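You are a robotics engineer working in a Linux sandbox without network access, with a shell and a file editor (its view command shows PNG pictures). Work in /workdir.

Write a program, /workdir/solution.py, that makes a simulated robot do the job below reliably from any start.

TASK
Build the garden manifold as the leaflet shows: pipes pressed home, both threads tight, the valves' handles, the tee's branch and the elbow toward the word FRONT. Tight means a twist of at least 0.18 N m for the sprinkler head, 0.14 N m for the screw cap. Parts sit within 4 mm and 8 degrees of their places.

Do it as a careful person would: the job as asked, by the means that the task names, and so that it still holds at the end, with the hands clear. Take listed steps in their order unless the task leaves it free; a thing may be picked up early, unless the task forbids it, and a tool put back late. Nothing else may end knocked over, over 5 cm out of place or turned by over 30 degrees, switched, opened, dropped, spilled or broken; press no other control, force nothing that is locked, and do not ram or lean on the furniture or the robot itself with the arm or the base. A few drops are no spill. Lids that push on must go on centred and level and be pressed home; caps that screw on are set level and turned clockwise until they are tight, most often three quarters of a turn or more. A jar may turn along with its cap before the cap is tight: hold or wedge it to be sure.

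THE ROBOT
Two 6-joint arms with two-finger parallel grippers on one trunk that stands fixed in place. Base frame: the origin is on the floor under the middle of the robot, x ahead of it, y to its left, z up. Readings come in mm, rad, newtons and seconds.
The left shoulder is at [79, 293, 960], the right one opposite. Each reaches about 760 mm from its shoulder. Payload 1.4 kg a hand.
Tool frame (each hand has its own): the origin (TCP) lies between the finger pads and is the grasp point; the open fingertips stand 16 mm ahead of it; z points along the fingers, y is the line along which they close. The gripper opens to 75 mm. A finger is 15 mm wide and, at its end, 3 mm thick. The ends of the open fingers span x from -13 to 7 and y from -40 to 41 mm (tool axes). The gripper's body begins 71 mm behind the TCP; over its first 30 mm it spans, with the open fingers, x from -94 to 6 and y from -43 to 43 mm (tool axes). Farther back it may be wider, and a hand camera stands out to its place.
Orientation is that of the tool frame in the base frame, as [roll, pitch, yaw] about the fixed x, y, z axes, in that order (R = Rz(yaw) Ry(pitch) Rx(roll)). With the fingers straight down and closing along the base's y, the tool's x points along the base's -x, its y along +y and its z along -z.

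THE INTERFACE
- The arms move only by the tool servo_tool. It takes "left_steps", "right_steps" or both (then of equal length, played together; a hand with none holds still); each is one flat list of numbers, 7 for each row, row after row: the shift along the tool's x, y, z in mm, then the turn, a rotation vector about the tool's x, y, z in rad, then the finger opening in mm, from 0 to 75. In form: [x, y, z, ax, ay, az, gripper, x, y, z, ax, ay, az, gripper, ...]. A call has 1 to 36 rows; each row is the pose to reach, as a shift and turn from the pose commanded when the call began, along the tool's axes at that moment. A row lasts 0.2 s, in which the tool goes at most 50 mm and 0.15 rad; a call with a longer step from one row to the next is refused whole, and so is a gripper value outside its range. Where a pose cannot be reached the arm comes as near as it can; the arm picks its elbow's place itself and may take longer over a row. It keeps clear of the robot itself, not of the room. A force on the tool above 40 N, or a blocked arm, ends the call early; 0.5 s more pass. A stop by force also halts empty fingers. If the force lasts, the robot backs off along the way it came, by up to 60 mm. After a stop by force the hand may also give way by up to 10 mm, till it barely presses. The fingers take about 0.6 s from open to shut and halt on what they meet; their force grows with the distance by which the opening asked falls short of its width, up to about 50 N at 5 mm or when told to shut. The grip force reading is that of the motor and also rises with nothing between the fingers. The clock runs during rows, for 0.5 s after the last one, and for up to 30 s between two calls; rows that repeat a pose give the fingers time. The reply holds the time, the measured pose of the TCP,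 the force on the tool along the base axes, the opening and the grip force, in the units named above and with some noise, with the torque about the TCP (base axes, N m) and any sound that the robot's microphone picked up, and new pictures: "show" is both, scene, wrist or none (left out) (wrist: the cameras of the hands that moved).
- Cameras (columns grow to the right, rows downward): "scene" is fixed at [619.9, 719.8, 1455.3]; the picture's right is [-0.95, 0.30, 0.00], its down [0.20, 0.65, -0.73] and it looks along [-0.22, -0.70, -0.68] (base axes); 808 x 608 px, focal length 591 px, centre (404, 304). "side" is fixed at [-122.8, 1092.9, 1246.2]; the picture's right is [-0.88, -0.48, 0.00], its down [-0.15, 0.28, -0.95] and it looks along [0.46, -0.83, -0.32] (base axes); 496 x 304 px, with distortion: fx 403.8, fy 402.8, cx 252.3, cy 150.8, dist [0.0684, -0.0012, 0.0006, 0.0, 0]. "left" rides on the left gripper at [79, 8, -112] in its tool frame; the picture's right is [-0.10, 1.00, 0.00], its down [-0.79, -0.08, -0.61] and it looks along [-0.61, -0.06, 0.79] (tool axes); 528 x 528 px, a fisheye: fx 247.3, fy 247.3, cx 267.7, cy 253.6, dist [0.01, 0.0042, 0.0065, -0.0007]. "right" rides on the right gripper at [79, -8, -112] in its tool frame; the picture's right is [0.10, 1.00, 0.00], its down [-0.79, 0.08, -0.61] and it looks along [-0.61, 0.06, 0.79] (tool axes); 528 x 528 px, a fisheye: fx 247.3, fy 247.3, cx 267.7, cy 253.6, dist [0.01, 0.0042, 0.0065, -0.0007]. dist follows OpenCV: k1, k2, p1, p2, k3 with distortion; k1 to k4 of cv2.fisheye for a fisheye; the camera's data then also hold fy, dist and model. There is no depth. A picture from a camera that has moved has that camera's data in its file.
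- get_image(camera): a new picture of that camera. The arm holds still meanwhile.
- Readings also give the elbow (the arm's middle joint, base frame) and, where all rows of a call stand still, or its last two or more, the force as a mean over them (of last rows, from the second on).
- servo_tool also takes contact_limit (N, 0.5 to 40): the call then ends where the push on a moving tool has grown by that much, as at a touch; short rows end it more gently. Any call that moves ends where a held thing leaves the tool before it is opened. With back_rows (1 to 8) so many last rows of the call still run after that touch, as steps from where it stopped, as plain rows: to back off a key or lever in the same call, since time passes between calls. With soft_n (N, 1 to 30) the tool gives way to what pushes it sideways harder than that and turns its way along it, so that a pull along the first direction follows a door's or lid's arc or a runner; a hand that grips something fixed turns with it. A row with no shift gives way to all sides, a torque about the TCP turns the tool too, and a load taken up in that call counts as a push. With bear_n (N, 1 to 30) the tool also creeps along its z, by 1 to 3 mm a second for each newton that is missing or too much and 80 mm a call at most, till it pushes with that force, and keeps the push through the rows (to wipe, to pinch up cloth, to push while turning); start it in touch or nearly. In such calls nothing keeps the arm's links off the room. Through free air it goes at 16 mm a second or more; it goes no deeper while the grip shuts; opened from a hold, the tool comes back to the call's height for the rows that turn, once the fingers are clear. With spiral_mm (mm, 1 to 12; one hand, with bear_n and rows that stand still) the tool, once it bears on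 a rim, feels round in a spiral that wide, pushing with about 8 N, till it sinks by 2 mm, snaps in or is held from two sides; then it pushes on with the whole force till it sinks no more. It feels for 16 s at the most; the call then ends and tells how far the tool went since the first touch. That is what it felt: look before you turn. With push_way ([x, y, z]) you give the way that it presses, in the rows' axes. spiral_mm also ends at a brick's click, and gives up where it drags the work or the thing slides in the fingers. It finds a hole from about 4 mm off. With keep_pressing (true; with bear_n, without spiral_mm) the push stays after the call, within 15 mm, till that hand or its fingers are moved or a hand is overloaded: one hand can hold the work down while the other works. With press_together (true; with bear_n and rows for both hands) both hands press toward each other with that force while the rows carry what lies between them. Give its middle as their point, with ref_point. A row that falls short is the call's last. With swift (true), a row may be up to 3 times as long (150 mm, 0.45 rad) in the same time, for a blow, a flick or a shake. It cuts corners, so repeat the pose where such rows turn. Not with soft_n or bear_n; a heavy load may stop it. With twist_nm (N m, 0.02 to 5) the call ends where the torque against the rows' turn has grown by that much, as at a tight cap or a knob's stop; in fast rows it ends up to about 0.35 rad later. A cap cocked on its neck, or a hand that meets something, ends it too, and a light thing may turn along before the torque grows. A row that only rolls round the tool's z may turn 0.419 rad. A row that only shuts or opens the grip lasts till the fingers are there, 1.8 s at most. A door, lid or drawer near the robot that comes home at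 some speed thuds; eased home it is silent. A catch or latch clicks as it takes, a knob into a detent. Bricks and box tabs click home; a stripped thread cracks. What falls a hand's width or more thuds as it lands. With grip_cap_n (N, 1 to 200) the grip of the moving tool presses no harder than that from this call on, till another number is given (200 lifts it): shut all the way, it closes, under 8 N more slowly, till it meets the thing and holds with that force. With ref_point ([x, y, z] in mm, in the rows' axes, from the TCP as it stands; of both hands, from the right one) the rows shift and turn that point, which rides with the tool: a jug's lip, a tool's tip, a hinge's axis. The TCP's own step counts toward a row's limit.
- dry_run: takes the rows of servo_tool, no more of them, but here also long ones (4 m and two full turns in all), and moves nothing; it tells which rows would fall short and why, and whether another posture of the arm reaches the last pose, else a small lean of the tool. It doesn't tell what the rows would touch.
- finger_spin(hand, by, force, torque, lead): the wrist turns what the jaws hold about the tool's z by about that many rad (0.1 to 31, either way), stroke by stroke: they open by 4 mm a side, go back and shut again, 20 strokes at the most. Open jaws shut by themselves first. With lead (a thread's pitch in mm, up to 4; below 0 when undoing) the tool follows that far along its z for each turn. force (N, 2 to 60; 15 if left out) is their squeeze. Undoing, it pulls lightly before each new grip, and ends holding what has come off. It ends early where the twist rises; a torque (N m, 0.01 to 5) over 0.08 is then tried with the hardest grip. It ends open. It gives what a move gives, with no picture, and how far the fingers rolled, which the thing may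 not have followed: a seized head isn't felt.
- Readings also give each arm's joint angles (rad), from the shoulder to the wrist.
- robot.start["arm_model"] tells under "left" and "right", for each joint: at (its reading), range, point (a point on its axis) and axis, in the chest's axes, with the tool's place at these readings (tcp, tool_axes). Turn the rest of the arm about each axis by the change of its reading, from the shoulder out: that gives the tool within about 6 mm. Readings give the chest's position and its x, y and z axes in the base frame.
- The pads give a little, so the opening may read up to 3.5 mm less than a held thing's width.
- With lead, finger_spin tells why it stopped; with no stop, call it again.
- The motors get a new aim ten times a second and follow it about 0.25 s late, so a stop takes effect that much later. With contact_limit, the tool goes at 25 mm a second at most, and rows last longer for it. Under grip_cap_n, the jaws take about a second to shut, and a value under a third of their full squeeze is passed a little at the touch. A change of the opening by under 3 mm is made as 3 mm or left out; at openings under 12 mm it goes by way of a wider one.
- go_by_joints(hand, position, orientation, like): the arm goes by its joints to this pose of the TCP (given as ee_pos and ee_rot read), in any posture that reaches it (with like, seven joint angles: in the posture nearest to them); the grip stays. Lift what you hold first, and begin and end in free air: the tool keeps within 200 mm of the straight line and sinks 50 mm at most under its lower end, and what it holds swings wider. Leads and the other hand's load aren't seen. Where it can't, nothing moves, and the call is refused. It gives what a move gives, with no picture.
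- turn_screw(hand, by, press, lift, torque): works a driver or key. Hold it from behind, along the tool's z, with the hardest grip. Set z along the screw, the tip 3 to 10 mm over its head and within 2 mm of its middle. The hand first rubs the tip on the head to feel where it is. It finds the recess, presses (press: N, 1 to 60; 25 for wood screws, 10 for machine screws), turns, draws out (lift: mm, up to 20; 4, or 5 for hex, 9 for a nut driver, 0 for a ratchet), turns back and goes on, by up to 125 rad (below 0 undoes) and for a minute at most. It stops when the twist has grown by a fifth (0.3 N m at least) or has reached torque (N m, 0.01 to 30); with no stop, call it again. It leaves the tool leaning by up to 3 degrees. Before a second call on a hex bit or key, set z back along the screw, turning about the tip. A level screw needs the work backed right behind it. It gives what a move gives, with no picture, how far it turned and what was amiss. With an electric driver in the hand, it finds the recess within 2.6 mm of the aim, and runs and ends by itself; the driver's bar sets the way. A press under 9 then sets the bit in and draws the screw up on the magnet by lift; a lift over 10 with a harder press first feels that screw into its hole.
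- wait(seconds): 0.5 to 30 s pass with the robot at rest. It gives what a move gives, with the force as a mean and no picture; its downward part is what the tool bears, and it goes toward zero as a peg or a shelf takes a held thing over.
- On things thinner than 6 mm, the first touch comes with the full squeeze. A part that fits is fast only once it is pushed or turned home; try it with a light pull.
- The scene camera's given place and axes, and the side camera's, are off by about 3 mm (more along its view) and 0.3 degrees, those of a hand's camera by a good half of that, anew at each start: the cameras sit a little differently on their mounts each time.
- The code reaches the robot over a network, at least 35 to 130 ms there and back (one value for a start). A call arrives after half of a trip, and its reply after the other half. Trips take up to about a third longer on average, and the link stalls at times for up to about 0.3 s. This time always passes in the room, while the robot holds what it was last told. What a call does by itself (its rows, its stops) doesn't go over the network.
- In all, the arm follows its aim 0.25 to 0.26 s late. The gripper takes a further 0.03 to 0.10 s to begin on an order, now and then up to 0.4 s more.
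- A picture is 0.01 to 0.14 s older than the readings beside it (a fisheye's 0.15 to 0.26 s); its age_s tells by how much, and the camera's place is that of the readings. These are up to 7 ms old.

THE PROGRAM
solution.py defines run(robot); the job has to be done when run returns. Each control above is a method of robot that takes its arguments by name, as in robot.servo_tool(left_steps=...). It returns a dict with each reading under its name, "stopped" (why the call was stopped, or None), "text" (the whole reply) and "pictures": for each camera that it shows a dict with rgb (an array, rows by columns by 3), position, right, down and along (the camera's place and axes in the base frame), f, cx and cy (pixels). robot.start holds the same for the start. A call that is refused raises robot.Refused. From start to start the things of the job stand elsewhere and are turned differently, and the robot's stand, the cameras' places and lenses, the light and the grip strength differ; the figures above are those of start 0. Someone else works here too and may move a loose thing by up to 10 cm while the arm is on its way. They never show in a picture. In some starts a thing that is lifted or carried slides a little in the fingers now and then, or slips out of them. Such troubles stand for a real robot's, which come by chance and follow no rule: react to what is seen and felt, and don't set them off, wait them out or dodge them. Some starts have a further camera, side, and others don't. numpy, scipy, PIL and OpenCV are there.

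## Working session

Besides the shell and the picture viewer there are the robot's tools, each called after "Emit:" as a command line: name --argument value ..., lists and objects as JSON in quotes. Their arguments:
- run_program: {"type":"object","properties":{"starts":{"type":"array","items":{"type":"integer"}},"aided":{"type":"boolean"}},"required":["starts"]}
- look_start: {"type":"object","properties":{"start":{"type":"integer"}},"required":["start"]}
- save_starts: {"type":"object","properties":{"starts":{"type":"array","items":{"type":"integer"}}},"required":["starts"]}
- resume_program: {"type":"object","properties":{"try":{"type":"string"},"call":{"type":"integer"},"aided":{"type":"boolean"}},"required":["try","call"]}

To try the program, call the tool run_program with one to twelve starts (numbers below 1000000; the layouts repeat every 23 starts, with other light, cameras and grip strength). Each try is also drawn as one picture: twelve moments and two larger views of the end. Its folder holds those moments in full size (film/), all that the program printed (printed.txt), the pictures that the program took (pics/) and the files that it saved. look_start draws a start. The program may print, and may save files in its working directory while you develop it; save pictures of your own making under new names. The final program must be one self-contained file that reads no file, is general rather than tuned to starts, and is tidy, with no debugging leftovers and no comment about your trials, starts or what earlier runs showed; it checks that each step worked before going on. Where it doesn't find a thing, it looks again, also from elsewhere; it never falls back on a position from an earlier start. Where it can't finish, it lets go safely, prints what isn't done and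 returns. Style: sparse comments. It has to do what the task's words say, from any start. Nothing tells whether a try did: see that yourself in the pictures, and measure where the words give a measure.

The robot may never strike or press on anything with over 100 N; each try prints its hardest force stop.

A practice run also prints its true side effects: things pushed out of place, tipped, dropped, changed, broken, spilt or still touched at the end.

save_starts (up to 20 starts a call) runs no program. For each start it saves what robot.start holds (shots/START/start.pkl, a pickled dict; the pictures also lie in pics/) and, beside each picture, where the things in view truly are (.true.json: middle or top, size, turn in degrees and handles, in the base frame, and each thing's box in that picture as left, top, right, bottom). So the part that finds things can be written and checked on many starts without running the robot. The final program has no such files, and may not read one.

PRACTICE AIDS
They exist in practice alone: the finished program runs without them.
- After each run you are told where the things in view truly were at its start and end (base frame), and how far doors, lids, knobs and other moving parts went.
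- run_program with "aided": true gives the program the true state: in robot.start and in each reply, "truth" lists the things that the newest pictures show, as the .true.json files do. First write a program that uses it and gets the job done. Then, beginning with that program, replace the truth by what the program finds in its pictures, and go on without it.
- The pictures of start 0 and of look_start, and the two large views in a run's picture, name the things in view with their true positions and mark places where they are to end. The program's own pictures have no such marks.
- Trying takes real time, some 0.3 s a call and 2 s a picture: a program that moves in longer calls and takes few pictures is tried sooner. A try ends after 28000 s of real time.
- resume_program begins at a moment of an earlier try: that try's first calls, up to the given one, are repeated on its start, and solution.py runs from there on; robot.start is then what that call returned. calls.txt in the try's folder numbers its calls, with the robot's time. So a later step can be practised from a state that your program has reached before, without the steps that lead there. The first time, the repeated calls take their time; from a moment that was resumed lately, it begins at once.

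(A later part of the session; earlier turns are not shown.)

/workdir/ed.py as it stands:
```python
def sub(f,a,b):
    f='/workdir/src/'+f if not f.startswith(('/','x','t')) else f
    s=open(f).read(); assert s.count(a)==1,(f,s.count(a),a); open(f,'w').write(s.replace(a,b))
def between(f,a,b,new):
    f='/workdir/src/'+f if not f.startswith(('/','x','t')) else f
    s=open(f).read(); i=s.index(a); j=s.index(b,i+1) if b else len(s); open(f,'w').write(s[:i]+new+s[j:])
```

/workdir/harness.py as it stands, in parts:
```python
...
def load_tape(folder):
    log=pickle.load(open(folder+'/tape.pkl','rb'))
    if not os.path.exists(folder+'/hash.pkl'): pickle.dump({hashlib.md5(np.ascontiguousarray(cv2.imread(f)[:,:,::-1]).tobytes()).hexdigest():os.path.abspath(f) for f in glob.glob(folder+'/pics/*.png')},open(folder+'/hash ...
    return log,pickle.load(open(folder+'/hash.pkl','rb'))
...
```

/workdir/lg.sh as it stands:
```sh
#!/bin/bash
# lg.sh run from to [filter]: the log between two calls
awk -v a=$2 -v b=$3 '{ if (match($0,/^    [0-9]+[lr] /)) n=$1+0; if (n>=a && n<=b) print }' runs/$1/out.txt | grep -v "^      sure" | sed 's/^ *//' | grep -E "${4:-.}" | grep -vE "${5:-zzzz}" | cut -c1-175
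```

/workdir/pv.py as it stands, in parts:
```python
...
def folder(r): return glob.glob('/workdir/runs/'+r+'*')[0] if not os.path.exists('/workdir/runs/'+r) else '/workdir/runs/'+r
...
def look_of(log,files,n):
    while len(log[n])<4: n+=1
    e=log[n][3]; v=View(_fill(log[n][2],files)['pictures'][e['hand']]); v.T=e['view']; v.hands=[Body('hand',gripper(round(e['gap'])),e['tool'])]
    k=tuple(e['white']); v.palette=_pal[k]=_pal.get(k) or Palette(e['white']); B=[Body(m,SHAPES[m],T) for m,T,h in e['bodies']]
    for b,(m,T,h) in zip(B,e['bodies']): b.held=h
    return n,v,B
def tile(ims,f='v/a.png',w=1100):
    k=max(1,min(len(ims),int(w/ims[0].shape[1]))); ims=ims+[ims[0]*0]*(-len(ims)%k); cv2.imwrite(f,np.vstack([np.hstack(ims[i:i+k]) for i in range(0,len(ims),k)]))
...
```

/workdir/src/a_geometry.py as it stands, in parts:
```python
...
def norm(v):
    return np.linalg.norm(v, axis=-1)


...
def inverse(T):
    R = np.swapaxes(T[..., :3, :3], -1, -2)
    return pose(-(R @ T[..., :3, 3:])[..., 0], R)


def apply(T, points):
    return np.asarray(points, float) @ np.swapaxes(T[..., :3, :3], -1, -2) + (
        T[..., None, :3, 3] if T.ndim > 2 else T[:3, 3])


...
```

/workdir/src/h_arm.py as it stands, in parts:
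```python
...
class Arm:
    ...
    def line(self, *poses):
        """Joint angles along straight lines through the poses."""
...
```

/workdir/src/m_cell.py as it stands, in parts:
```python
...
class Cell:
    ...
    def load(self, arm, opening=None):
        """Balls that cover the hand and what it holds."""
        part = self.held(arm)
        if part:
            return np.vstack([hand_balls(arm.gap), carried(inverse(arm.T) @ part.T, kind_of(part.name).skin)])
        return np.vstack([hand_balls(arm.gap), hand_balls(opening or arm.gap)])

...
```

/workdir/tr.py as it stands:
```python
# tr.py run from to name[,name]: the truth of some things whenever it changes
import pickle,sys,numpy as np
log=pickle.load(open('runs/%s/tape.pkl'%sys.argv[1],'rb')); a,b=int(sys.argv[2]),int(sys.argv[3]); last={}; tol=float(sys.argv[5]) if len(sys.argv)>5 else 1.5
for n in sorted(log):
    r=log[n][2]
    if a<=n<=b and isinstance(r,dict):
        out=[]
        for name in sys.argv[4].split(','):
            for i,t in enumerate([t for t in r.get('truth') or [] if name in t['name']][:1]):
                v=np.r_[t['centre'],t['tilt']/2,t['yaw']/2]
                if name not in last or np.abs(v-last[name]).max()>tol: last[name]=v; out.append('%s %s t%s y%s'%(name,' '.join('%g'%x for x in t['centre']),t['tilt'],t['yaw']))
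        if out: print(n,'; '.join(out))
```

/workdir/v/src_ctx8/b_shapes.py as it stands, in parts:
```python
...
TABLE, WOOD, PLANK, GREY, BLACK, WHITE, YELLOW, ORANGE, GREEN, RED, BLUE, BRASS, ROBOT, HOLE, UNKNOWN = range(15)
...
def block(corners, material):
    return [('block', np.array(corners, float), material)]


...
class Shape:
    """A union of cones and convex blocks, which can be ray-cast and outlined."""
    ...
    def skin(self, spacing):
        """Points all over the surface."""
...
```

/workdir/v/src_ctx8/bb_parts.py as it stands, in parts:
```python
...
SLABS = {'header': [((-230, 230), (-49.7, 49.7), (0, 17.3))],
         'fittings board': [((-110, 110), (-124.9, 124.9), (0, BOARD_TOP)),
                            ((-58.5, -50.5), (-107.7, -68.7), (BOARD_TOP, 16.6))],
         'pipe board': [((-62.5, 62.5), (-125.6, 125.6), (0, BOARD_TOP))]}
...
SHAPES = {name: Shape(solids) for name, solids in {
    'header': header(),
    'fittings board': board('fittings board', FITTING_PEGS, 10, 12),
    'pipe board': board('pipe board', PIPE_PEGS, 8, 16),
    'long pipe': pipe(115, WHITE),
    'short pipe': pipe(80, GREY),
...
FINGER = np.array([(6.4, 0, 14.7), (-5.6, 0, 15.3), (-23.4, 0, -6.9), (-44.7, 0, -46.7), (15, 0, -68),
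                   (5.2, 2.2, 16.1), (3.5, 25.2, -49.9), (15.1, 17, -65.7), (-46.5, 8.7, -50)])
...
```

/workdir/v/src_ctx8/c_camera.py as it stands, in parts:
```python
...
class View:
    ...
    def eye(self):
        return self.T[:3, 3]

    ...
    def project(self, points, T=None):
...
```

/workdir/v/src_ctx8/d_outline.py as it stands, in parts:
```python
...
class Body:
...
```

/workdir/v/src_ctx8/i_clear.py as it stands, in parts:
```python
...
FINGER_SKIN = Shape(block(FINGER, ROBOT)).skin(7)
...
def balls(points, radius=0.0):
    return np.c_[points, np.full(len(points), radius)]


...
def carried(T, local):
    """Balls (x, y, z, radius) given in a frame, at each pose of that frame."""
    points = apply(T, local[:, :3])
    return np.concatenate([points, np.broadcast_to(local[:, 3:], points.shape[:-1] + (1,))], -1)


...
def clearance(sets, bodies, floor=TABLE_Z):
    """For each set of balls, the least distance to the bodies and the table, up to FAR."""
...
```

View /workdir/runs/028_start72/film.png

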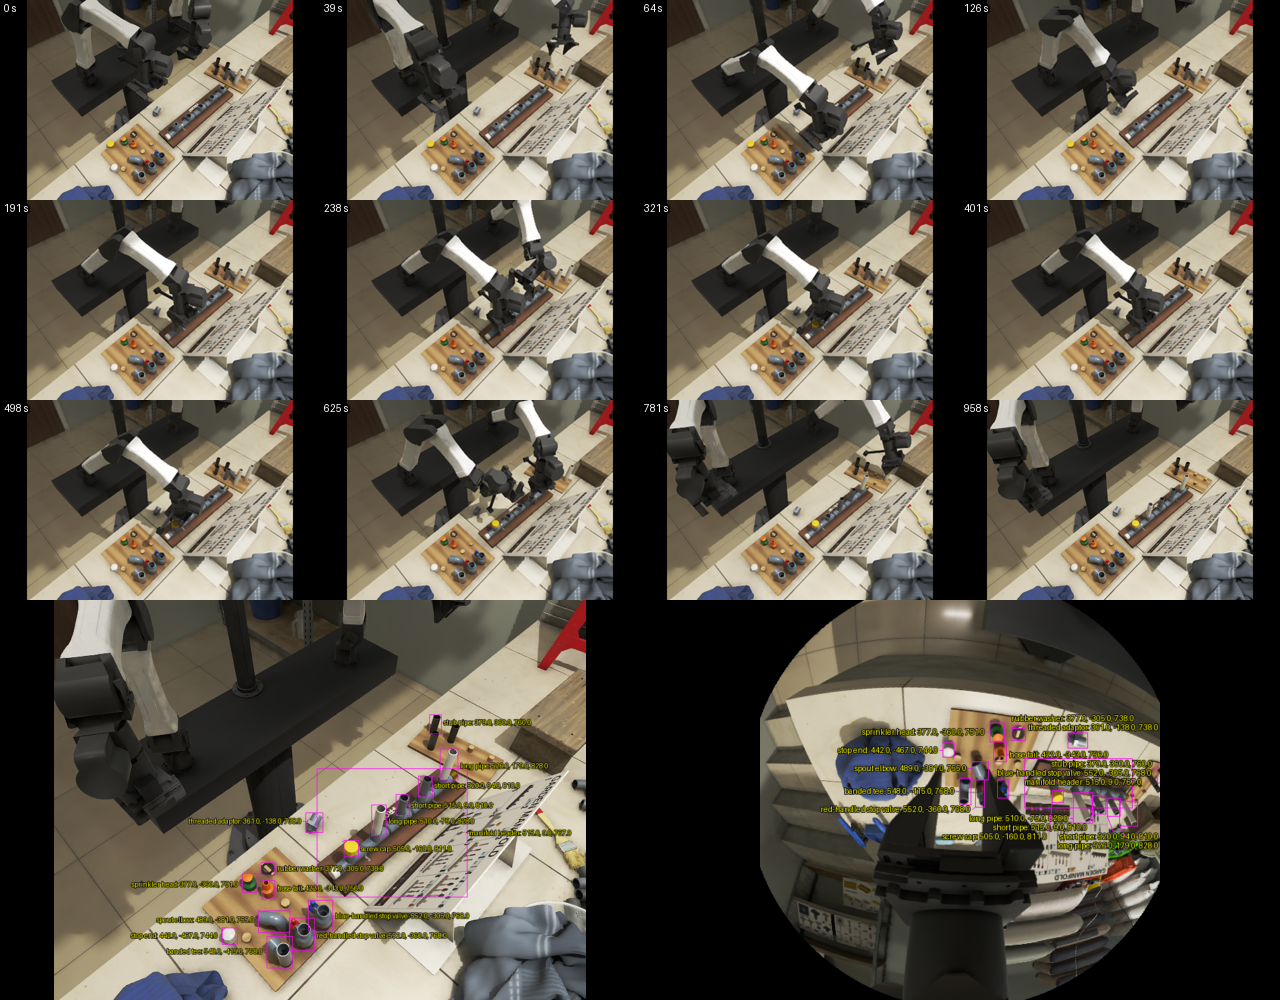

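```bash
cd /workdir && cat > t26.py <<'E'
from pv import *
# t26 run calls: the other hand as seen by the watcher, with its collision model
log,files=load_tape(folder(sys.argv[1])); ims=[]; z=2.6; half=105
for n in map(int,sys.argv[2].split(',')):
    n,v,B=look_of(log,files,n); m=n-1
    while len(log[m])<4 or log[m][3]['hand']==log[n][3]['hand']: m-=1
    e=log[m][3]; T=e['tool']; gap=e['gap']
    im=cv2.resize(cv2.convertScaleAbs(((v.rgb[:,:,::-1]/255.)**.55*255).astype('uint8')) if v.rgb.max()>2 else ((v.rgb[:,:,::-1])**.3*255).astype('uint8'),None,fx=z,fy=z,interpolation=cv2.INTER_CUBIC)
    P=lambda p:tuple(((v.project(apply(T,np.array([p],float)))[0]+.5)*z-.5).round().astype(int).tolist())
    if os.environ.get('O')!='0':
      from scipy.spatial import ConvexHull
      for s in (-1,1):
        F=(FINGER+[0,gap/2,0])*[1,s,1]
        for i,p in enumerate(F): cv2.circle(im,P(p),2,(0,255,0) if s>0 else (255,255,0),-1)
      c=[(x,y,zz) for x in (-94,6) for y in (-43,43) for zz in (-71,-101)]
      for a in c:
        for b in c:
            if sum(np.array(a)!=b)==1: cv2.line(im,P(a),P(b),(0,0,255),1)
    cx,cy=P((-40,0,-50)); h=int(half*z); cx,cy=np.clip([cx,cy],h,int(528*z)-h); ims.append(im[cy-h:cy+h,cx-h:cx+h].copy())
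    print(n,'eye in tool',apply(inverse(T),v.eye).round())
tile(ims)
E
grep -n "second_look<watch" runs/028_start74/out.txt | awk '{print $2}' | tr '\n' ' '; python - <<'E'
from pv import *
for r in ('028_start74','028_start77','028_start89'):
    log=pickle.load(open(f'runs/{r}/tape.pkl','rb')); last={}; o=[]
    for n in sorted(log):
        if len(log[n])>3:
            e=log[n][3]; oth=[h for h in last if h!=e['hand']]
            if oth and last[oth[0]][0]==n-1:
                p=apply(inverse(last[oth[0]][1]['tool']),e['view'][:3,3])
                if norm(p)<260 and (not o or norm(p-o[-1][1])>20): o.append((n,p))
            last[e['hand']]=(n,e)
    print(r,' '.join('%d%s'%(n,p.round().astype(int).tolist()) for n,p in o))
E
```

```text
36l 197l 231r 265r 278r 291r 307r 322r 336r 353r 368r 390r 407r 423r 437r 454r 482r 510l 522l 548l 574l 604l 627l 636l 652l 924l 952r 979r 1011l 1035l 028_start74 37[-82, -65, 208] 197[-40, 229, 49] 198[30, -121, 167] 199[-52, 228, 41] 209[-74, 229, 26] 217[-66, 230, 60] 231[-35, -236, 10] 232[-27, 108, 137] 233[-38, -239, -2] 244[-51, -238, -27] 251[-46, -239, 7] 265[102, -84, 146] 266[-115, -43, 79] 267[107, -84, 146] 279[-115, -46, 79] 280[106, -82, 147] 292[-117, -46, 76] 293[102, -82, 147] 308[-117, -47, 74] 309[101, -82, 146] 323[-118, -47, 73] 324[100, -81, 147] 337[-116, -48, 74] 338[101, -81, 146] 354[-118, -48, 72] 355[98, -79, 146] 369[-115, -46, 74] 370[101, -82, 145] 391[-112, -46, 78] 392[106, -82, 145] 408[-111, -48, 81] 409[109, -82, 146] 424[-114, -49, 76] 425[102, -81, 146] 438[-115, -50, 76] 439[103, -79, 146] 455[-111, -51, 78] 456[109, -81, 145] 462[134, -80, 139] 469[122, -81, 175] 483[-43, 103, 170] 510[73, 224, -17] 511[-55, -80, 76] 512[74, 225, -33] 523[-56, -80, 75] 524[74, 224, -35] 531[71, 225, -63] 535[72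, 224, -29] 549[-120, 42, 190] 605[-106, -59, 186] 628[-60, -102, 153] 652[75, 224, -24] 653[-44, -83, 80] 654[71, 226, -44] 664[111, 206, -23] 907[-49, -94, 10] 924[30, 231, -37] 925[18, -120, 100] 926[20, 231, -48] 931[4, 232, -68] 938[11, 233, -34] 952[15, -239, 5] 953[-44, 107, 107] 954[9, -239, -13] 960[-1, -242, -41] 967[1, -243, -7] 979[63, -228, -19] 980[-42, 104, 78] 981[58, -228, -31] 991[46, -227, -59] 998[48, -227, -26] 1011[-59, 231, -7] 1012[-42, -98, 133] 1013[-63, 230, -24] 1018[-69, 229, -49] 1022[-65, 230, -9] 1035[-39, -230, -26] 1036[-70, 62, 100] 1037[-40, -229, -43] 1044[-40, -228, -65] 1048[-53, -218, 15]
028_start77 39[-75, -74, 193] 198[33, -237, -34] 199[-21, 113, 91] 200[24, -237, -47] 207[12, -235, -74] 214[15, -235, -41] 228[8, -240, -4] 229[-52, 101, 98] 230[2, -237, -22] 236[-3, -237, -48] 243[-2, -238, -14] 255[-34, -237, 5] 256[-58, 98, 119] 257[-38, -240, -12] 267[-43, -240, -34] 274[-43, -238, -5] 287[15, -241, -28] 288[-17, 115, 102] 289[7, -240, -44] 296[-4, -241, -71] 303[-3, -240, -40] 317[-8, -241, -6] 318[-53, 98, 109] 319[-13, -241, -21] 331[-22, -240, -50] 335[-21, -240, -14] 364[-34, -235, 2] 365[-57, 91, 119] 366[-39, -235, -12] 372[-47, -234, -41] 376[-42, -234, -5] 389[45, 240, -29] 390[-16, -120, 93] 391[39, 240, -37] 441[-9, -104, 132] 487[-35, 112, 100] 512[10, -234, -36] 513[29, 135, 98] 514[-1, -232, -48] 531[-36, -236, 8] 908[-75, 87, 65] 923[12, -241, 2] 924[-53, 102, 103] 925[10, -242, -16] 930[1, -242, -43] 937[2, -241, -9] 950[-55, 109, 98] 951[7, -239, -10] 958[-1, -239, -35] 965[2, -240, -3] 980[118, 3, 134] 981[-104, -3, 44] 982[129, 5, 123] 991[148, 4, 100] 998[138, 5, 139] 1012[-22, -242, -3] 1013[35, 135, 134] 1014[-33, -240, -13] 1027[-59, -240, -33] 1031[-49, -238, 2]
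028_start89 35[26, 233, -9] 36[-67, -91, 88] 37[26, 232, -24] 48[70, 223, -9] 197[70, -232, -23] 198[-40, 94, 79] 199[64, -232, -38] 206[58, -232, -69] 213[61, -232, -35] 226[-15, -241, 2] 227[-54, 94, 112] 228[-18, -242, -13] 236[-24, -244, -40] 243[-24, -243, -4] 263[-39, 104, 126] 264[-39, -241, -7] 271[-48, -240, -29] 278[-44, -241, 5] 296[20, -241, -35] 297[4, 114, 105] 298[11, -241, -49] 303[-3, -241, -73] 310[1, -240, -37] 324[15, -244, -22] 325[3, 120, 111] 326[6, -244, -34] 337[0, 117, 112] 338[8, -245, -35] 345[-11, -245, -58] 349[-2, -245, -23] 361[-32, 231, 43] 362[-45, -114, 146] 363[-43, 231, 31] 379[-46, -111, 146] 380[-38, 232, 32] 387[-56, 231, 10] 391[-34, 231, 56] 406[-29, -106, 81] 432[53, 230, -32] 433[-33, -101, 89] 434[45, 230, -46] 441[35, 230, -74] 445[43, 232, -33] 459[31, 137, 180] 682[114, 71, 127] 683[-76, 16, 64] 684[120, 72, 121] 693[129, 36, 158] 904[-77, 71, 78] 918[44, -239, -11] 919[-35, 108, 91] 920[39, -240, -26] 926[27, -238, -53] 933[30, -240, -19] 946[12, -243, 0] 947[-26, 116, 109] 948[6, -242, -10] 954[-9, -242, -36] 960[-2, -243, -3] 996[108, -43, 123] 997[-106, -4, 39] 998[117, -52, 111] 1005[135, -54, 87] 1012[129, -50, 119] 1024[-50, 231, 23] 1025[13, -134, 155] 1026[-61, 232, 9] 1038[15, -133, 156] 1039[-62, 233, 7] 1048[-79, 234, -12] 1052[-64, 232, 33] 1065[35, 228, -60] 1066[17, -114, 94] 1067[31, 225, -68] 1072[11, 225, -91] 1076[28, 223, -49] 1090[-10, 235, -3] 1091[-25, -125, 116] 1092[-13, 233, -11] 1099[-28, 236, -36] 1103[-25, 235, -4]
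```

```bash
cd /workdir && python t26.py 028_start77 228,230,980,908
```

```text
228 eye in tool [   8. -240.   -4.]
230 eye in tool [   2. -237.  -22.]
980 eye in tool [118.   3. 134.]
908 eye in tool [-75.  87.  65.]
```

View /workdir/v/a.png

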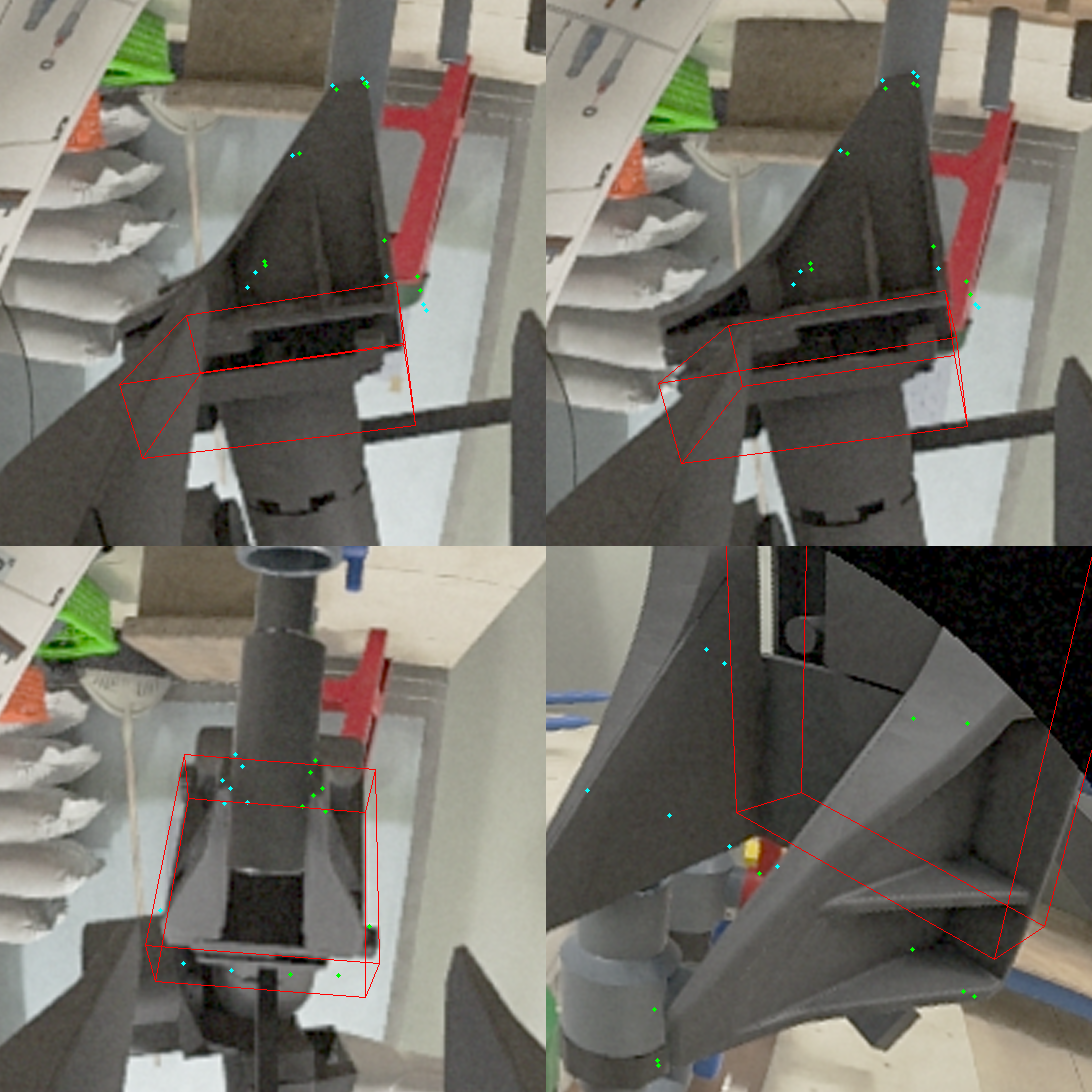

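```bash
cd /workdir && cat > t27.py <<'E'
from pv import *
# t27 run calls dy: the other hand rectified into its plane y = side*(gap/2+dy)
log,files=load_tape(folder(sys.argv[1])); ims=[]; z=3.4
for n in map(int,sys.argv[2].split(',')):
  for dy in map(float,sys.argv[3].split(',')):
    n,v,B=look_of(log,files,n); m=n-1
    while len(log[m])<4 or log[m][3]['hand']==log[n][3]['hand']: m-=1
    e=log[m][3]; T=e['tool']; gap=e['gap']; eye=apply(inverse(T),v.eye); y=np.sign(eye[1])*(gap/2+dy)
    X,Z=np.meshgrid(np.arange(-125,35,1/z),np.arange(25,-125,-1/z)); P=v.project(apply(T,np.c_[X.ravel(),np.full(X.size,y),Z.ravel()])).reshape(X.shape+(2,)).astype('float32')
    src=((v.rgb[:,:,::-1]/255.)**.55*255).astype('uint8') if v.rgb.max()>2 else ((v.rgb[:,:,::-1])**.3*255).astype('uint8')
    im=cv2.remap(src,P[...,0],P[...,1],cv2.INTER_CUBIC)
    for x in range(-120,31,10):
        for zz in range(20,-121,-10): cv2.circle(im,(int((x+125)*z),int((25-zz)*z)),2 if x%50==0 and zz%50==0 else 1,(0,0,255) if x%50==0 or zz%50==0 else (0,255,255),-1)
    cv2.putText(im,'%d y%.0f eye%s'%(n,y,eye.round()),(3,14),0,.5,(0,0,255)); ims.append(im)
tile(ims)
E
python t27.py 028_start89 361,1048 0,22
```

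```text
(no output)
```

View /workdir/v/a.png

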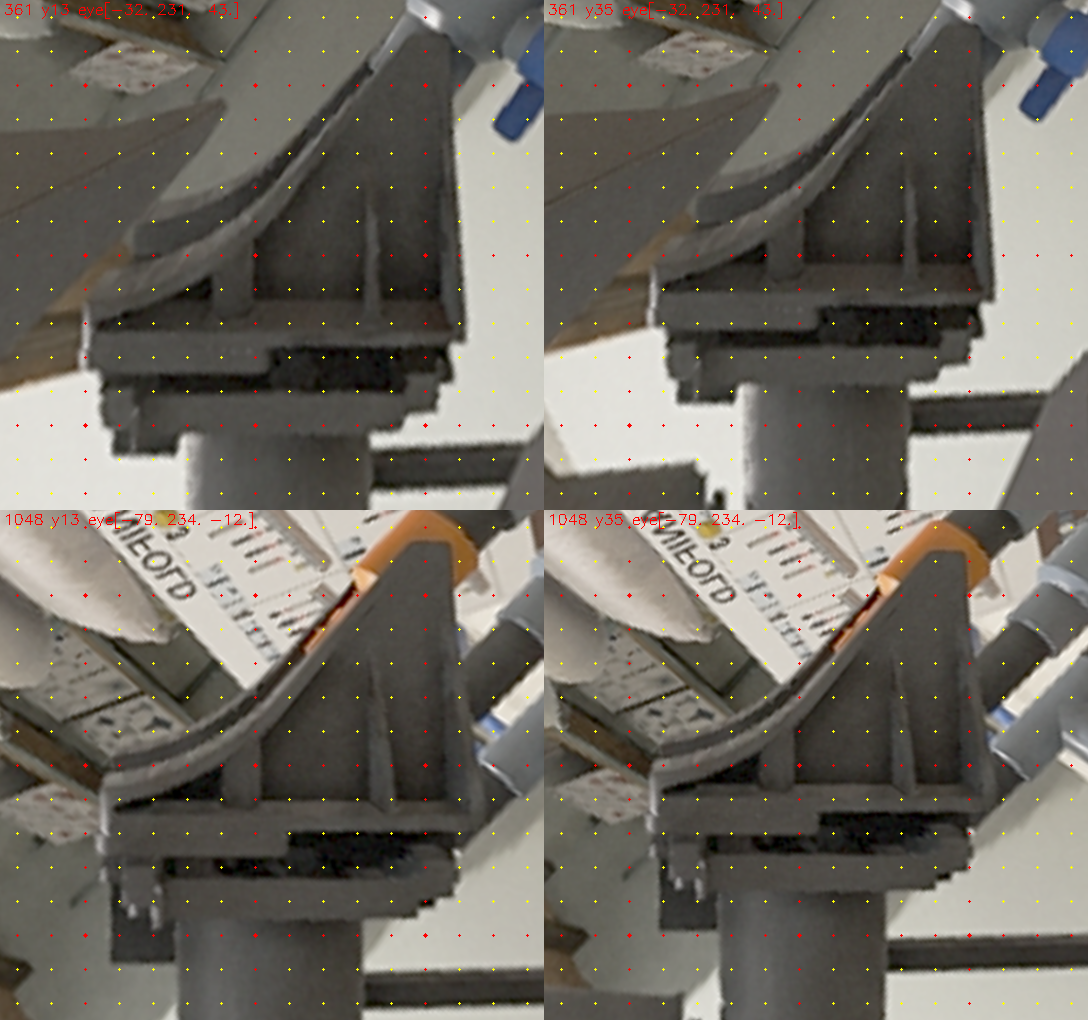

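```bash
cd /workdir && cat > t28.py <<'E'
from pv import *
A=[(6.4,0,14.7),(-5.6,0,15.3),(-52,0,-34),(-52,0,-66),(6.4,0,-66),(5.2,2.2,16.1),(-5,2.2,16),(-52,16,-36),(6,25,-54),(-52,25,-54),(6,25,-66),(-52,25,-66)]
Bk=[(-52,0,-34),(-94,0,-52),(-94,0,-68),(-52,0,-68),(-52,16,-36),(-52,25,-54),(-94,25,-54),(-94,25,-68),(-52,25,-68)]
M={'old':FINGER_SKIN,'concave':Shape(block(np.array(A,float),ROBOT)+block(np.array(Bk,float),ROBOT)).skin(4),'convex':Shape(block(np.array(A+Bk,float),ROBOT)).skin(4)}
for r in sys.argv[1:]:
    log=pickle.load(open(folder(r)+'/tape.pkl','rb'))
    for n in sorted(log):
        if len(log[n])<4: continue
        e=log[n][3]; B=[Body(m,SHAPES[m],T) for m,T,h in e['bodies']]; res={}
        B=[b for b in B if norm(b.centre-e['tool'][:3,3])<150 or b.name in SLABS]
        for k,S in M.items():
            S=S[S[:,2]<-12]; f=S+[0,e['gap']/2+1.5*(e['gap']<32),0]; pts=carried(e['tool'],balls(np.vstack([f,f*[1,-1,1]])))
            g=[(float(clearance(pts,[b],-np.inf)),b.name+('*' if b in [] else '')) for b in B]+[(pts[:,2].min()-720,'table')]; res[k]=min(g)
        if res['convex'][0]<-0.5:
            R=log[n][2]; print(r,n,e['hand'][0],'gap %.0f'%e['gap'],' '.join('%s %.1f %s'%(k,*v) for k,v in res.items()),'F %.1f T %.2f'%(norm(np.array(R[e['hand']+'_wrist_force'])),norm(np.array(R[e['hand']+'_wrist_torque']))))
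E
python t28.py 028_start69 028_start72 028_start74 028_start77 > o1.txt & python t28.py 028_start80 028_start83 028_start85 028_start89 > o2.txt; wait; cat o1.txt o2.txt | wc -l;  cat o1.txt o2.txt | awk '{k=$1" "$13" "$14; if (k!=last) print; last=k}' | cut -c7- | head -60
```

```text
0Traceback (most recent call last):
  File "/workdir/t28.py", line 4, in <module>
    M={'old':FINGER_SKIN,'concave':Shape(block(np.array(A,float),ROBOT)+block(np.array(Bk,float),ROBOT)).skin(4),'convex':Shape(block(np.array(A+Bk,float),ROBOT)).skin(4)}
                                                                                                                          ~~~~~^^^^^^^^^^^^^^^^^^^^^^^^^^^^^^^^^^^
  File "/workdir/src/b_shapes.py", line 46, in __init__
    self.planes[k, :len(hull.equations)] = hull.equations * [1, 1, 1, -1]
    ~~~~~~~~~~~^^^^^^^^^^^^^^^^^^^^^^^^^
ValueError: could not broadcast input array from shape (22,4) into shape (20,4)
Traceback (most recent call last):
  File "/workdir/t28.py", line 4, in <module>
    M={'old':FINGER_SKIN,'concave':Shape(block(np.array(A,float),ROBOT)+block(np.array(Bk,float),ROBOT)).skin(4),'convex':Shape(block(np.array(A+Bk,float),ROBOT)).skin(4)}
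                                                                                                                          ~~~~~^^^^^^^^^^^^^^^^^^^^^^^^^^^^^^^^^^^
  File "/workdir/src/b_shapes.py", line 46, in __init__
    self.planes[k, :len(hull.equations)] = hull.equations * [1, 1, 1, -1]
    ~~~~~~~~~~~^^^^^^^^^^^^^^^^^^^^^^^^^
ValueError: could not broadcast input array from shape (22,4) into shape (20,4)
```

```bash
cd /workdir && cat src/b_shapes.py; sed -n 1,30p src/d_outline.py
```

```text
# ---------------------------------------------------------------- shapes

TABLE, WOOD, PLANK, GREY, BLACK, WHITE, YELLOW, ORANGE, GREEN, RED, BLUE, BRASS, ROBOT, HOLE, UNKNOWN = range(15)


def lathe(sections, origin=(0, 0, 0), axis=UP, bores=(0, 0), inside=HOLE):
    """Cones on one axis, each (from, to, radius, radius, material); bores show as discs on the ends."""
    origin, axis = np.array(origin, float), np.array(axis, float)
    ends = (sections[0][0], sections[-1][1])
    discs = [(z - 0.03, z + 0.03, r, r, inside) for z, r in zip(ends, bores) if r]
    return [('cone', origin + a * axis, origin + b * axis, ra, rb, material)
            for a, b, ra, rb, material in list(sections) + discs]


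def block(corners, material):
    return [('block', np.array(corners, float), material)]


def box(xs, ys, zs, material):
    return block([(x, y, z) for x in xs for y in ys for z in zs], material)


def hexagon(zs, radius, material, x=0.0):
    return block([(x + radius * np.sin(k * np.pi / 3), radius * np.cos(k * np.pi / 3), z)
                  for k in range(6) for z in zs], material)


class Shape:
    """A union of cones and convex blocks, which can be ray-cast and outlined."""

    def __init__(self, solids):
        cones = [s[1:] for s in solids if s[0] == 'cone']
        blocks = [s[1:] for s in solids if s[0] == 'block']
        self.a, b = (np.array([c[k] for c in cones]).reshape(-1, 3) for k in (0, 1))
        self.ra, self.rb = (np.array([c[k] for c in cones], float) for k in (2, 3))
        self.axis, self.length = unit(b - self.a), norm(b - self.a)
        self.side = unit(np.cross(self.axis, [0.48, 0.6, 0.64]))
        self.material = np.array([s[-1] for s in cones + blocks])
        centres = list((self.a + b) / 2)
        radii = list(np.hypot(self.length / 2, np.maximum(self.ra, self.rb)))
        self.planes, edges, self.facets = np.zeros((len(blocks), 20, 4)) + [0, 0, 1, 1e5], [], []
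        for k, (corners, _) in enumerate(blocks):
            hull = ConvexHull(corners)
            self.planes[k, :len(hull.equations)] = hull.equations * [1, 1, 1, -1]
            edges += [corners[list(pair)] for pair in sorted(
                tuple(np.intersect1d(hull.simplices[i], hull.simplices[j]))
                for i, near in enumerate(hull.neighbors) for j in near
                if i < j and hull.equations[i, :3] @ hull.equations[j, :3] < 0.9999)]
            self.facets += list(corners[hull.simplices])
            centres.append(corners.mean(0))
            radii.append(norm(corners - centres[-1]).max())
        self.edges = np.array(edges).reshape(-1, 2, 3)
        self.centres, self.radii = np.array(centres), np.array(radii)
        self.points = self.lines(None, 2.5)[0]
        self.centre, self.half = (self.points.min(0) + self.points.max(0)) / 2, np.ptp(self.points, axis=0) / 2
        self.radius = norm(self.points - self.centre).max()
        grid = self.centre + self.half * np.random.default_rng(0).uniform(-1, 1, (300, 3))
        self.core = grid[self.distances(grid).min(1) < 0]

    def distances(self, points):
        """Signed distance from each point to each solid."""
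        z = points @ self.axis.T - dot(self.a, self.axis)
        r = np.sqrt(np.abs(dot(points, points)[:, None] - 2 * points @ self.a.T + dot(self.a, self.a) - z * z))
        side = r - self.ra - (self.rb - self.ra) * np.clip(z / self.length, 0, 1)
        end = np.abs(z - self.length / 2) - self.length / 2
        cones = np.hypot(np.maximum(side, 0), np.maximum(end, 0)) + np.minimum(np.maximum(side, end), 0)
        blocks = [(points @ planes[:, :3].T - planes[:, 3]).max(1) for planes in self.planes]
        return np.column_stack([cones] + blocks)

    def skin(self, spacing):
        """Points all over the surface."""
        points = [self.lines(None, spacing)[0]]
        for a, axis, side, length, ra, rb in zip(self.a, self.axis, self.side, self.length, self.ra, self.rb):
            for s in np.linspace(0, 1, int(length / spacing) + 2)[1:-1]:
                r = ra + s * (rb - ra)
                angles = np.arange(0, 2 * np.pi, spacing / max(r, spacing))[:, None]
                points.append(a + s * length * axis + r * (np.cos(angles) * side + np.sin(angles) * np.cross(axis, side)))
        for corners in self.facets:
            n = int(norm(corners - np.roll(corners, 1, 0)).max() / spacing) + 1
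            points.append(np.array([(i, j, n - i - j) for i in range(n + 1) for j in range(n + 1 - i)]) / n @ corners)
        points = np.concatenate(points)
        points = points[self.distances(points).min(1) > -0.5]
        return points[np.sort(np.unique(np.round(points / spacing), axis=0, return_index=True)[1])]

    def cast(self, eye, rays):
        """Distance and solid that each ray meets first."""
        distance, solid = np.full(len(rays), np.inf), np.full(len(rays), -1)
        to = self.centres - eye
        reach = dot(to, to) - (self.radii + 0.1) ** 2
        ray, hit = np.nonzero(rays @ to.T > np.where(reach > 0, np.sqrt(np.abs(reach)), -np.inf))
        cone = hit < len(self.a)
        t = np.empty(len(ray))
        with np.errstate(all='ignore'):
            t[cone] = self.cast_cones(eye, rays[ray[cone]], hit[cone])
            planes = self.planes[hit[~cone] - len(self.a)]
            slope = dot(planes[..., :3], rays[ray[~cone], None]) + 1e-12
            cross = (planes[..., 3] - planes[..., :3] @ eye) / slope
            enter, leave = np.where(slope < 0, cross, -np.inf), np.where(slope > 0, cross, np.inf).min(1)
            t[~cone] = np.where((enter.max(1) < leave) & (enter.max(1) > 0), enter.max(1), np.inf)
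        order = np.argsort(-t)[np.count_nonzero(np.isinf(t)):]
        distance[ray[order]], solid[ray[order]] = t[order], hit[order]
        return distance, solid

    def cast_cones(self, eye, d, k):
        o, u, ra, rb, length = eye - self.a[k], self.axis[k], self.ra[k], self.rb[k], self.length[k]
        oz, dz, od, oo, slope = dot(o, u), dot(d, u), dot(o, d), dot(o, o), (rb - ra) / length
        r0 = ra + slope * oz
        a, b, c = 1 - dz * dz * (1 + slope * slope), od - oz * dz - slope * dz * r0, oo - oz * oz - r0 * r0
        t = (-b - np.sqrt(b * b - a * c)) / a
        z = oz + t * dz
        options = [np.where((z >= 0) & (z <= length) & (t > 0), t, np.inf)]
        for z, r in ((0, ra), (length, rb)):
            t = (z - oz) / dz
            options.append(np.where((oo + 2 * t * od + t * t - z * z <= r * r) & (t > 0), t, np.inf))
        return np.min(options, 0)

    def lines(self, eye, spacing):
        """Points and tangents on all rims and edges, and on the cones' flanks as seen from eye."""
        def divide(lengths):
            counts = np.round(lengths / spacing).astype(int)
            index = np.repeat(np.arange(len(counts)), counts)
            return index, ((np.arange(counts.sum()) - (np.cumsum(counts) - counts)[index] + 0.5)
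                           / counts[index])[:, None]

        other, b = np.cross(self.axis, self.side), self.a + self.axis * self.length[:, None]
        points, tangents, segments = [], [], [self.edges]
        for centre, r in ((self.a, self.ra), (b, self.rb)):
            k, s = divide(2 * np.pi * r)
            cos, sin = np.cos(2 * np.pi * s), np.sin(2 * np.pi * s)
            points.append(centre[k] + r[k, None] * (cos * self.side[k] + sin * other[k]))
            tangents.append(cos * other[k] - sin * self.side[k])
        if eye is not None:
            o = eye - self.a
            oz = dot(o, self.axis)
            out = o - oz[:, None] * self.axis
            cos = (self.ra + (self.rb - self.ra) / self.length * oz) / np.maximum(norm(out), 1e-6)
            seen, out = np.abs(cos) < 1, unit(out)
            for sign in (-1, 1):
                way = cos[:, None] * out + sign * np.sqrt(np.abs(1 - cos ** 2))[:, None] * np.cross(self.axis, out)
                segments.append(np.stack([self.a + self.ra[:, None] * way, b + self.rb[:, None] * way], 1)[seen])
        start, end = np.concatenate(segments).transpose(1, 0, 2)
        k, s = divide(norm(end - start))
        return (np.concatenate(points + [start[k] + s * (end - start)[k]]),
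                np.concatenate(tangents + [unit(end - start)[k]]))


# ---------------------------------------------------------------- outlines of known things in a picture

TABLE_Z = 720.0


class Body:
    def __init__(self, name, shape, T, holder=None):
        self.name, self.shape, self.T, self.holder = name, shape, T, holder
        self.slots = self.anchor = None
        self.sureness = 0.0

    @property
    def centre(self):
        return apply(self.T, self.shape.centre)

    def storey(self):
        return self.holder.storey() + 1 if isinstance(self.holder, Body) else 0


def cast(bodies, eye, rays):
    """Distance, body and material that each ray meets first; the background is body -1."""
    distance, owner, material = np.full(len(rays), np.inf), np.full(len(rays), -1), np.full(len(rays), UNKNOWN)
    for k, body in enumerate(bodies):
        to = body.centre - eye
        reach = to @ to - body.shape.radius ** 2 - 1
        near = np.flatnonzero(rays @ to > np.sqrt(reach)) if reach > 0 else np.arange(len(rays))
        if len(near):
            R = body.T[:3, :3]
```

```bash
cd /workdir && python - <<'E'
from ed import *
sub('b_shapes.py',"""        self.planes, edges, self.facets = np.zeros((len(blocks), 20, 4)) + [0, 0, 1, 1e5], [], []
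        for k, (corners, _) in enumerate(blocks):
            hull = ConvexHull(corners)
""","""        hulls, edges, self.facets = [ConvexHull(corners) for corners, _ in blocks], [], []
        self.planes = np.zeros((len(blocks), max([1] + [len(hull.equations) for hull in hulls]), 4)) + [0, 0, 1, 1e5]
        for k, hull in enumerate(hulls):
            corners = hull.points
""")
E
python t28.py 028_start69 028_start72 028_start74 028_start77 > o1.txt & python t28.py 028_start80 028_start83 028_start85 028_start89 > o2.txt; wait; cat o1.txt o2.txt | wc -l;  cat o1.txt o2.txt | awk '{k=$1" "$(NF-5)" "$(NF-4); if (k!=last) print; last=k}' | cut -c10- | head -70
```

```text
26
72 361 r gap 35 old 14.7 adaptor concave -0.3 fittings board convex -0.5 fittings board F 6.2 T 0.76
74 619 r gap 47 old 12.0 sprinkler head concave 3.1 sprinkler head convex -1.3 sprinkler head F 0.6 T 0.04
77 990 l gap 21 old 4.9 stub pipe concave 0.1 stub pipe convex -1.0 stub pipe F 0.7 T 0.02
80 749 l gap 75 old 21.0 blue valve concave 4.0 blue valve convex -1.4 blue valve F 0.8 T 0.02
89 252 l gap 38 old 7.2 short pipe concave 4.0 long pipe convex -1.2 long pipe F 1.7 T 0.07
89 524 l gap 31 old 12.1 sprinkler head concave -0.7 blue valve convex -5.6 blue valve F 3.4 T 0.22
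```

```bash
cd /workdir && ./lg.sh 028_start74 1024 1056 . "pinch|close_in" | head -60
```

```text
1024r travel<reach_for g42.1 F(1 0 0) Tz0.01 s39 T(-0.3 -0.0 0.5) t4 y-90.0
1025r _go2<reach_for g42.1 F(-0 -1 1) Tz0.03 s34 T(-0.2 -0.4 0.4) t4 y-90.0
1029r _go2<take g26.2 F(0 0 -1) Tz0.00
1030r watch<take g26.2 F(-1 0 -0) Tz-0.04 hand(13.4 0.3 -1.6) s58 T(-0.6 -0.6 -0.4) t4 y-90.0
>enter #1030 t=2313 
1032r travel<enter g26.0 F(-2 -1 -1) Tz-0.02 miss(-2.1 1.6 24.0) lean0.8 askew-44.5 hand(13.6 0.1 -1.7) s66 T(-2.6 -0.1 -1.0) t1 y65.0 |0 T(-0.3 -0.5 0.2) t0 y109.0
1033l travel<stand_by g74.8 F(-4 0 -1) Tz-0.02 miss(-2.1 1.6 24.0) lean0.8 askew-44.5
standby 1.0s dist 237 angle 88
1034r watch<review g26.0 F(-1 -1 -1) Tz0.01 miss(-1.2 1.6 24.1) lean0.6 askew-44.6 hand(13.6 0.0 -1.7) s64 T(-3.4 -0.1 -1.1) t1 y65.0 |0 T(-0.5 -0.6 0.2) t0 y109.0
1035l second_look<watch g74.8 F(-2 -1 -0) Tz0.00 miss(-1.3 1.8 23.8) lean0.7 askew-44.5 hand(13.5 0.0 -1.5) s43 T(-3.4 -0.1 0.2) t1 y65.0 |60 T(-0.6 -0.5 0.2) t0 y109.0
1036r _go2<enter g26.0 F(0 0 -0) Tz0.00 miss(0.0 1.2 8.3) lean0.9 askew-44.8 hand(13.5 -0.0 -1.6) s67 T(-2.7 -0.4 -0.2) t1 y64.0 |0 T(-0.7 -0.4 0.2) t0 y109.0
1037l second_look<enter g74.8 F(-1 0 -2) Tz-0.03 miss(0.0 1.3 8.1) lean1.0 askew-44.8 hand(13.4 -0.1 -1.5) s39 T(-2.7 -0.4 -0.0) t1 y64.0 |59 T(-0.7 -0.4 0.2) t0 y109.0
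1038r _go2<enter g26.0 F(0 1 0) Tz0.00 miss(0.2 0.3 8.6) lean0.9 askew-45.2
1039r touch<enter g26.0 F(1 1 -0) Tz-0.03 miss(0.4 1.1 -3.8) lean0.8 askew-45.1
>press_home #1039 t=2340 
1040r touch<sink g26.0 F(-0 -0 0) Tz0.00 miss(1.2 0.9 -12.7) lean0.7 askew-45.2
1041r touch<sink g26.0 F(-1 -1 -0) Tz-0.01 miss(1.2 0.9 -12.8) lean0.7 askew-45.2
1042r touch<sink g26.0 F(-0 0 0) Tz0.03 miss(1.1 0.9 -12.8) lean0.7 askew-45.2
1043r review_guided<sink g26.0 F(0 0 -0) Tz-0.01 miss(0.3 0.6 -13.0) lean1.2 askew-45.2 hand(13.2 0.1 -1.3) s67 T(-2.3 0.1 0.1) t1 y64.0 |0 T(-0.8 -0.4 0.2) t0 y109.0
1044l second_look<review_guided g74.8 F(-2 0 0) Tz0.01 miss(0.2 0.6 -13.0) lean1.2 askew-45.2 hand(13.1 0.2 -1.3) s45 T(-2.1 0.1 0.1) t1 y64.0 |72 T(-0.7 -0.5 0.2) t0 y109.0
>regrip #1044 t=2346 
>leave #1044 t=2346 
1045r touch<leave g26.0 F(0 1 -0) Tz-0.03 miss(10.2 4.5 11.4) lean2.8 askew-45.0
1046r let_go<leave g42.1 F(1 1 -0) Tz0.01 miss(-0.3 0.1 -22.3) lean0.7 askew-45.0 HEARD thud, thud
1047r _go2<let_go g42.1 F(0 0 -2) Tz-0.03 miss(-0.3 -0.2 -22.5) lean1.1 askew-45.0 s8 T(85.8 71.6 -213.4) t90 y-42.0 |0 T(-0.7 -0.4 0.2) t0 y109.0
1048l second_look<leave g74.8 F(-1 0 0) Tz-0.02 miss(-0.7 -0.1 -22.0) lean1.1 askew-45.3 s8 T(86.1 71.5 -214.0) t90 y-42.0 |76 T(-0.9 -0.4 0.2) t0 y109.0
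fitted elbow False sure -16 miss (-0.7 -0.1 -22.0) askew -45.3  T(86.1 71.5 -214.0) t90 y-42.0 |  T(-0.9 -0.4 0.2) t0 y109.0
!!TROUBLE leave 1048 the elbow is not seen in its place
>recover #1048 t=2352 
>find_header #1048 t=2352 
1049l travel<park g74.8 F(1 0 0) Tz-0.02 miss(-0.7 -0.1 -22.0) lean1.1 askew-45.3
1050r travel<park g42.1 F(-1 -1 1) Tz-0.01 miss(-0.7 -0.1 -22.0) lean1.1 askew-45.3
1051l travel<find_header g74.8 F(-0 3 0) Tz-0.01
>inspect #1051 t=2370 
1052l travel<look_at g74.8 F(1 -0 1) Tz0.03 miss(-0.5 -0.2 -22.0) lean0.9 askew-45.3 s0 T(86.5 72.2 -213.8) t90 y-42.0 |0 T(-1.6 0.6 0.4) t0 y109.0
1053l travel<park g74.8 F(-1 0 -1) Tz-0.02 miss(-0.5 -0.2 -22.0) lean0.9 askew-45.3
1054r travel<look_at g75.0 F(0 -0 2) Tz-0.01 miss(-0.8 -0.1 -22.1) lean1.0 askew-45.6 s5 T(87.5 69.8 -213.9) t90 y-42.0 |76 T(0.5 -1.8 0.1) t0 y109.0
fitted elbow True sure -19 miss (-0.8 -0.1 -22.1) askew -45.6  T(87.5 69.8 -213.9) t90 y-42.0 |  T(0.5 -1.8 0.1) t0 y109.0
fitted red valve True sure 48 miss (-0.3 0.0 -23.8) askew 0.6  T(1.2 -1.3 0.6) t0 y109.0 |  T(0.5 -1.8 0.1) t0 y109.0
>press_home #1054 t=2387 
>regrip #1054 t=2387 
>grab #1054 t=2387 elbow R at(413 -54 921) axis(0.0 -0.0 1.0) tilt14 reach430 grip(0 0 24) cost0.5 play16
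>reach_for #1054 t=2387 
1055r travel<reach_for g43.0 F(-2 -2 -2) Tz-0.02 miss(1.2 1.4 -22.1) lean0.8 askew-48.3 s6 T(85.0 68.7 -213.8) t90 y-42.0 |15 T(0.5 -1.1 0.2) t0 y109.0
!!TROUBLE reach_for 1055 the elbow is not where it was
>recover #1055 t=2398 
>find_header #1055 t=2398 
1056r travel<park g43.0 F(1 -0 1) Tz0.03 miss(1.2 1.4 -22.1) lean0.8 askew-48.3
```

```bash
cd /workdir && ./lg.sh 028_start77 1031 1040 . "pinch" | head -18; echo; python tr.py 028_start89 400 1193 "blue valve,header" 3 | head -40
```

```text
1031r second_look<leave g74.8 F(-0 -1 0) Tz-0.02 miss(-0.4 -0.0 -22.9) lean1.1 s73 T(-2.3 -0.4 0.5) t0 y-51.0 |40 T(1.6 -0.1 1.0) t0 y-96.0
fitted hose tail True sure 59 miss (-0.4 0.1 -23.0) askew 0.0  T(-2.4 -0.5 0.6) t0 y-51.0 |  T(1.6 -0.1 1.0) t0 y-96.0
>install #1031 t=2210 == elbow
>grab #1031 t=2210 elbow R at(464 -287 729) axis(-0.0 0.0 1.0) tilt47 reach398 grip(-0 -5 29) cost0.4 play16
>reach_for #1031 t=2210 
1032l travel<park g41.8 F(0 -0 -1) Tz-0.01
1033r travel<reach_for g42.9 F(1 -0 1) Tz0.04 s64 T(4.0 -0.4 -0.3) t8 y-90.0
1034r _go2<reach_for g42.9 F(0 -1 1) Tz0.03 s46 T(3.6 -0.6 -0.1) t8 y-90.0
1035r _go2<close_in g42.9 F(-2 -1 1) Tz-0.04 s41 T(3.6 -0.6 0.0) t8 y-90.0
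1036r _go2<close_in g42.9 F(1 -0 -0) Tz0.02 s42 T(3.6 -0.6 0.1) t8 y-90.0
1039r _go2<take g26.0 F(0 -1 -0) Tz-0.01
1040r watch<take g26.0 F(1 -0 -1) Tz0.03 hand(7.4 0.2 -5.1) s58 T(2.7 -0.9 0.2) t8 y-90.0
>enter #1040 t=2230 
!!TROUBLE enter 1040 out of reach of the right arm
>recover #1040 t=2230 
>enter #1040 t=2230 
!!TROUBLE enter 1040 out of reach of the right arm
>recover #1040 t=2230 

400 header 497 10 767 t0 y-88.0
608 header 505 12 767 t0 y-90.0
962 header 509 13 767 t0 y-91.0
963 header 516 18 767 t0 y-92.0
```

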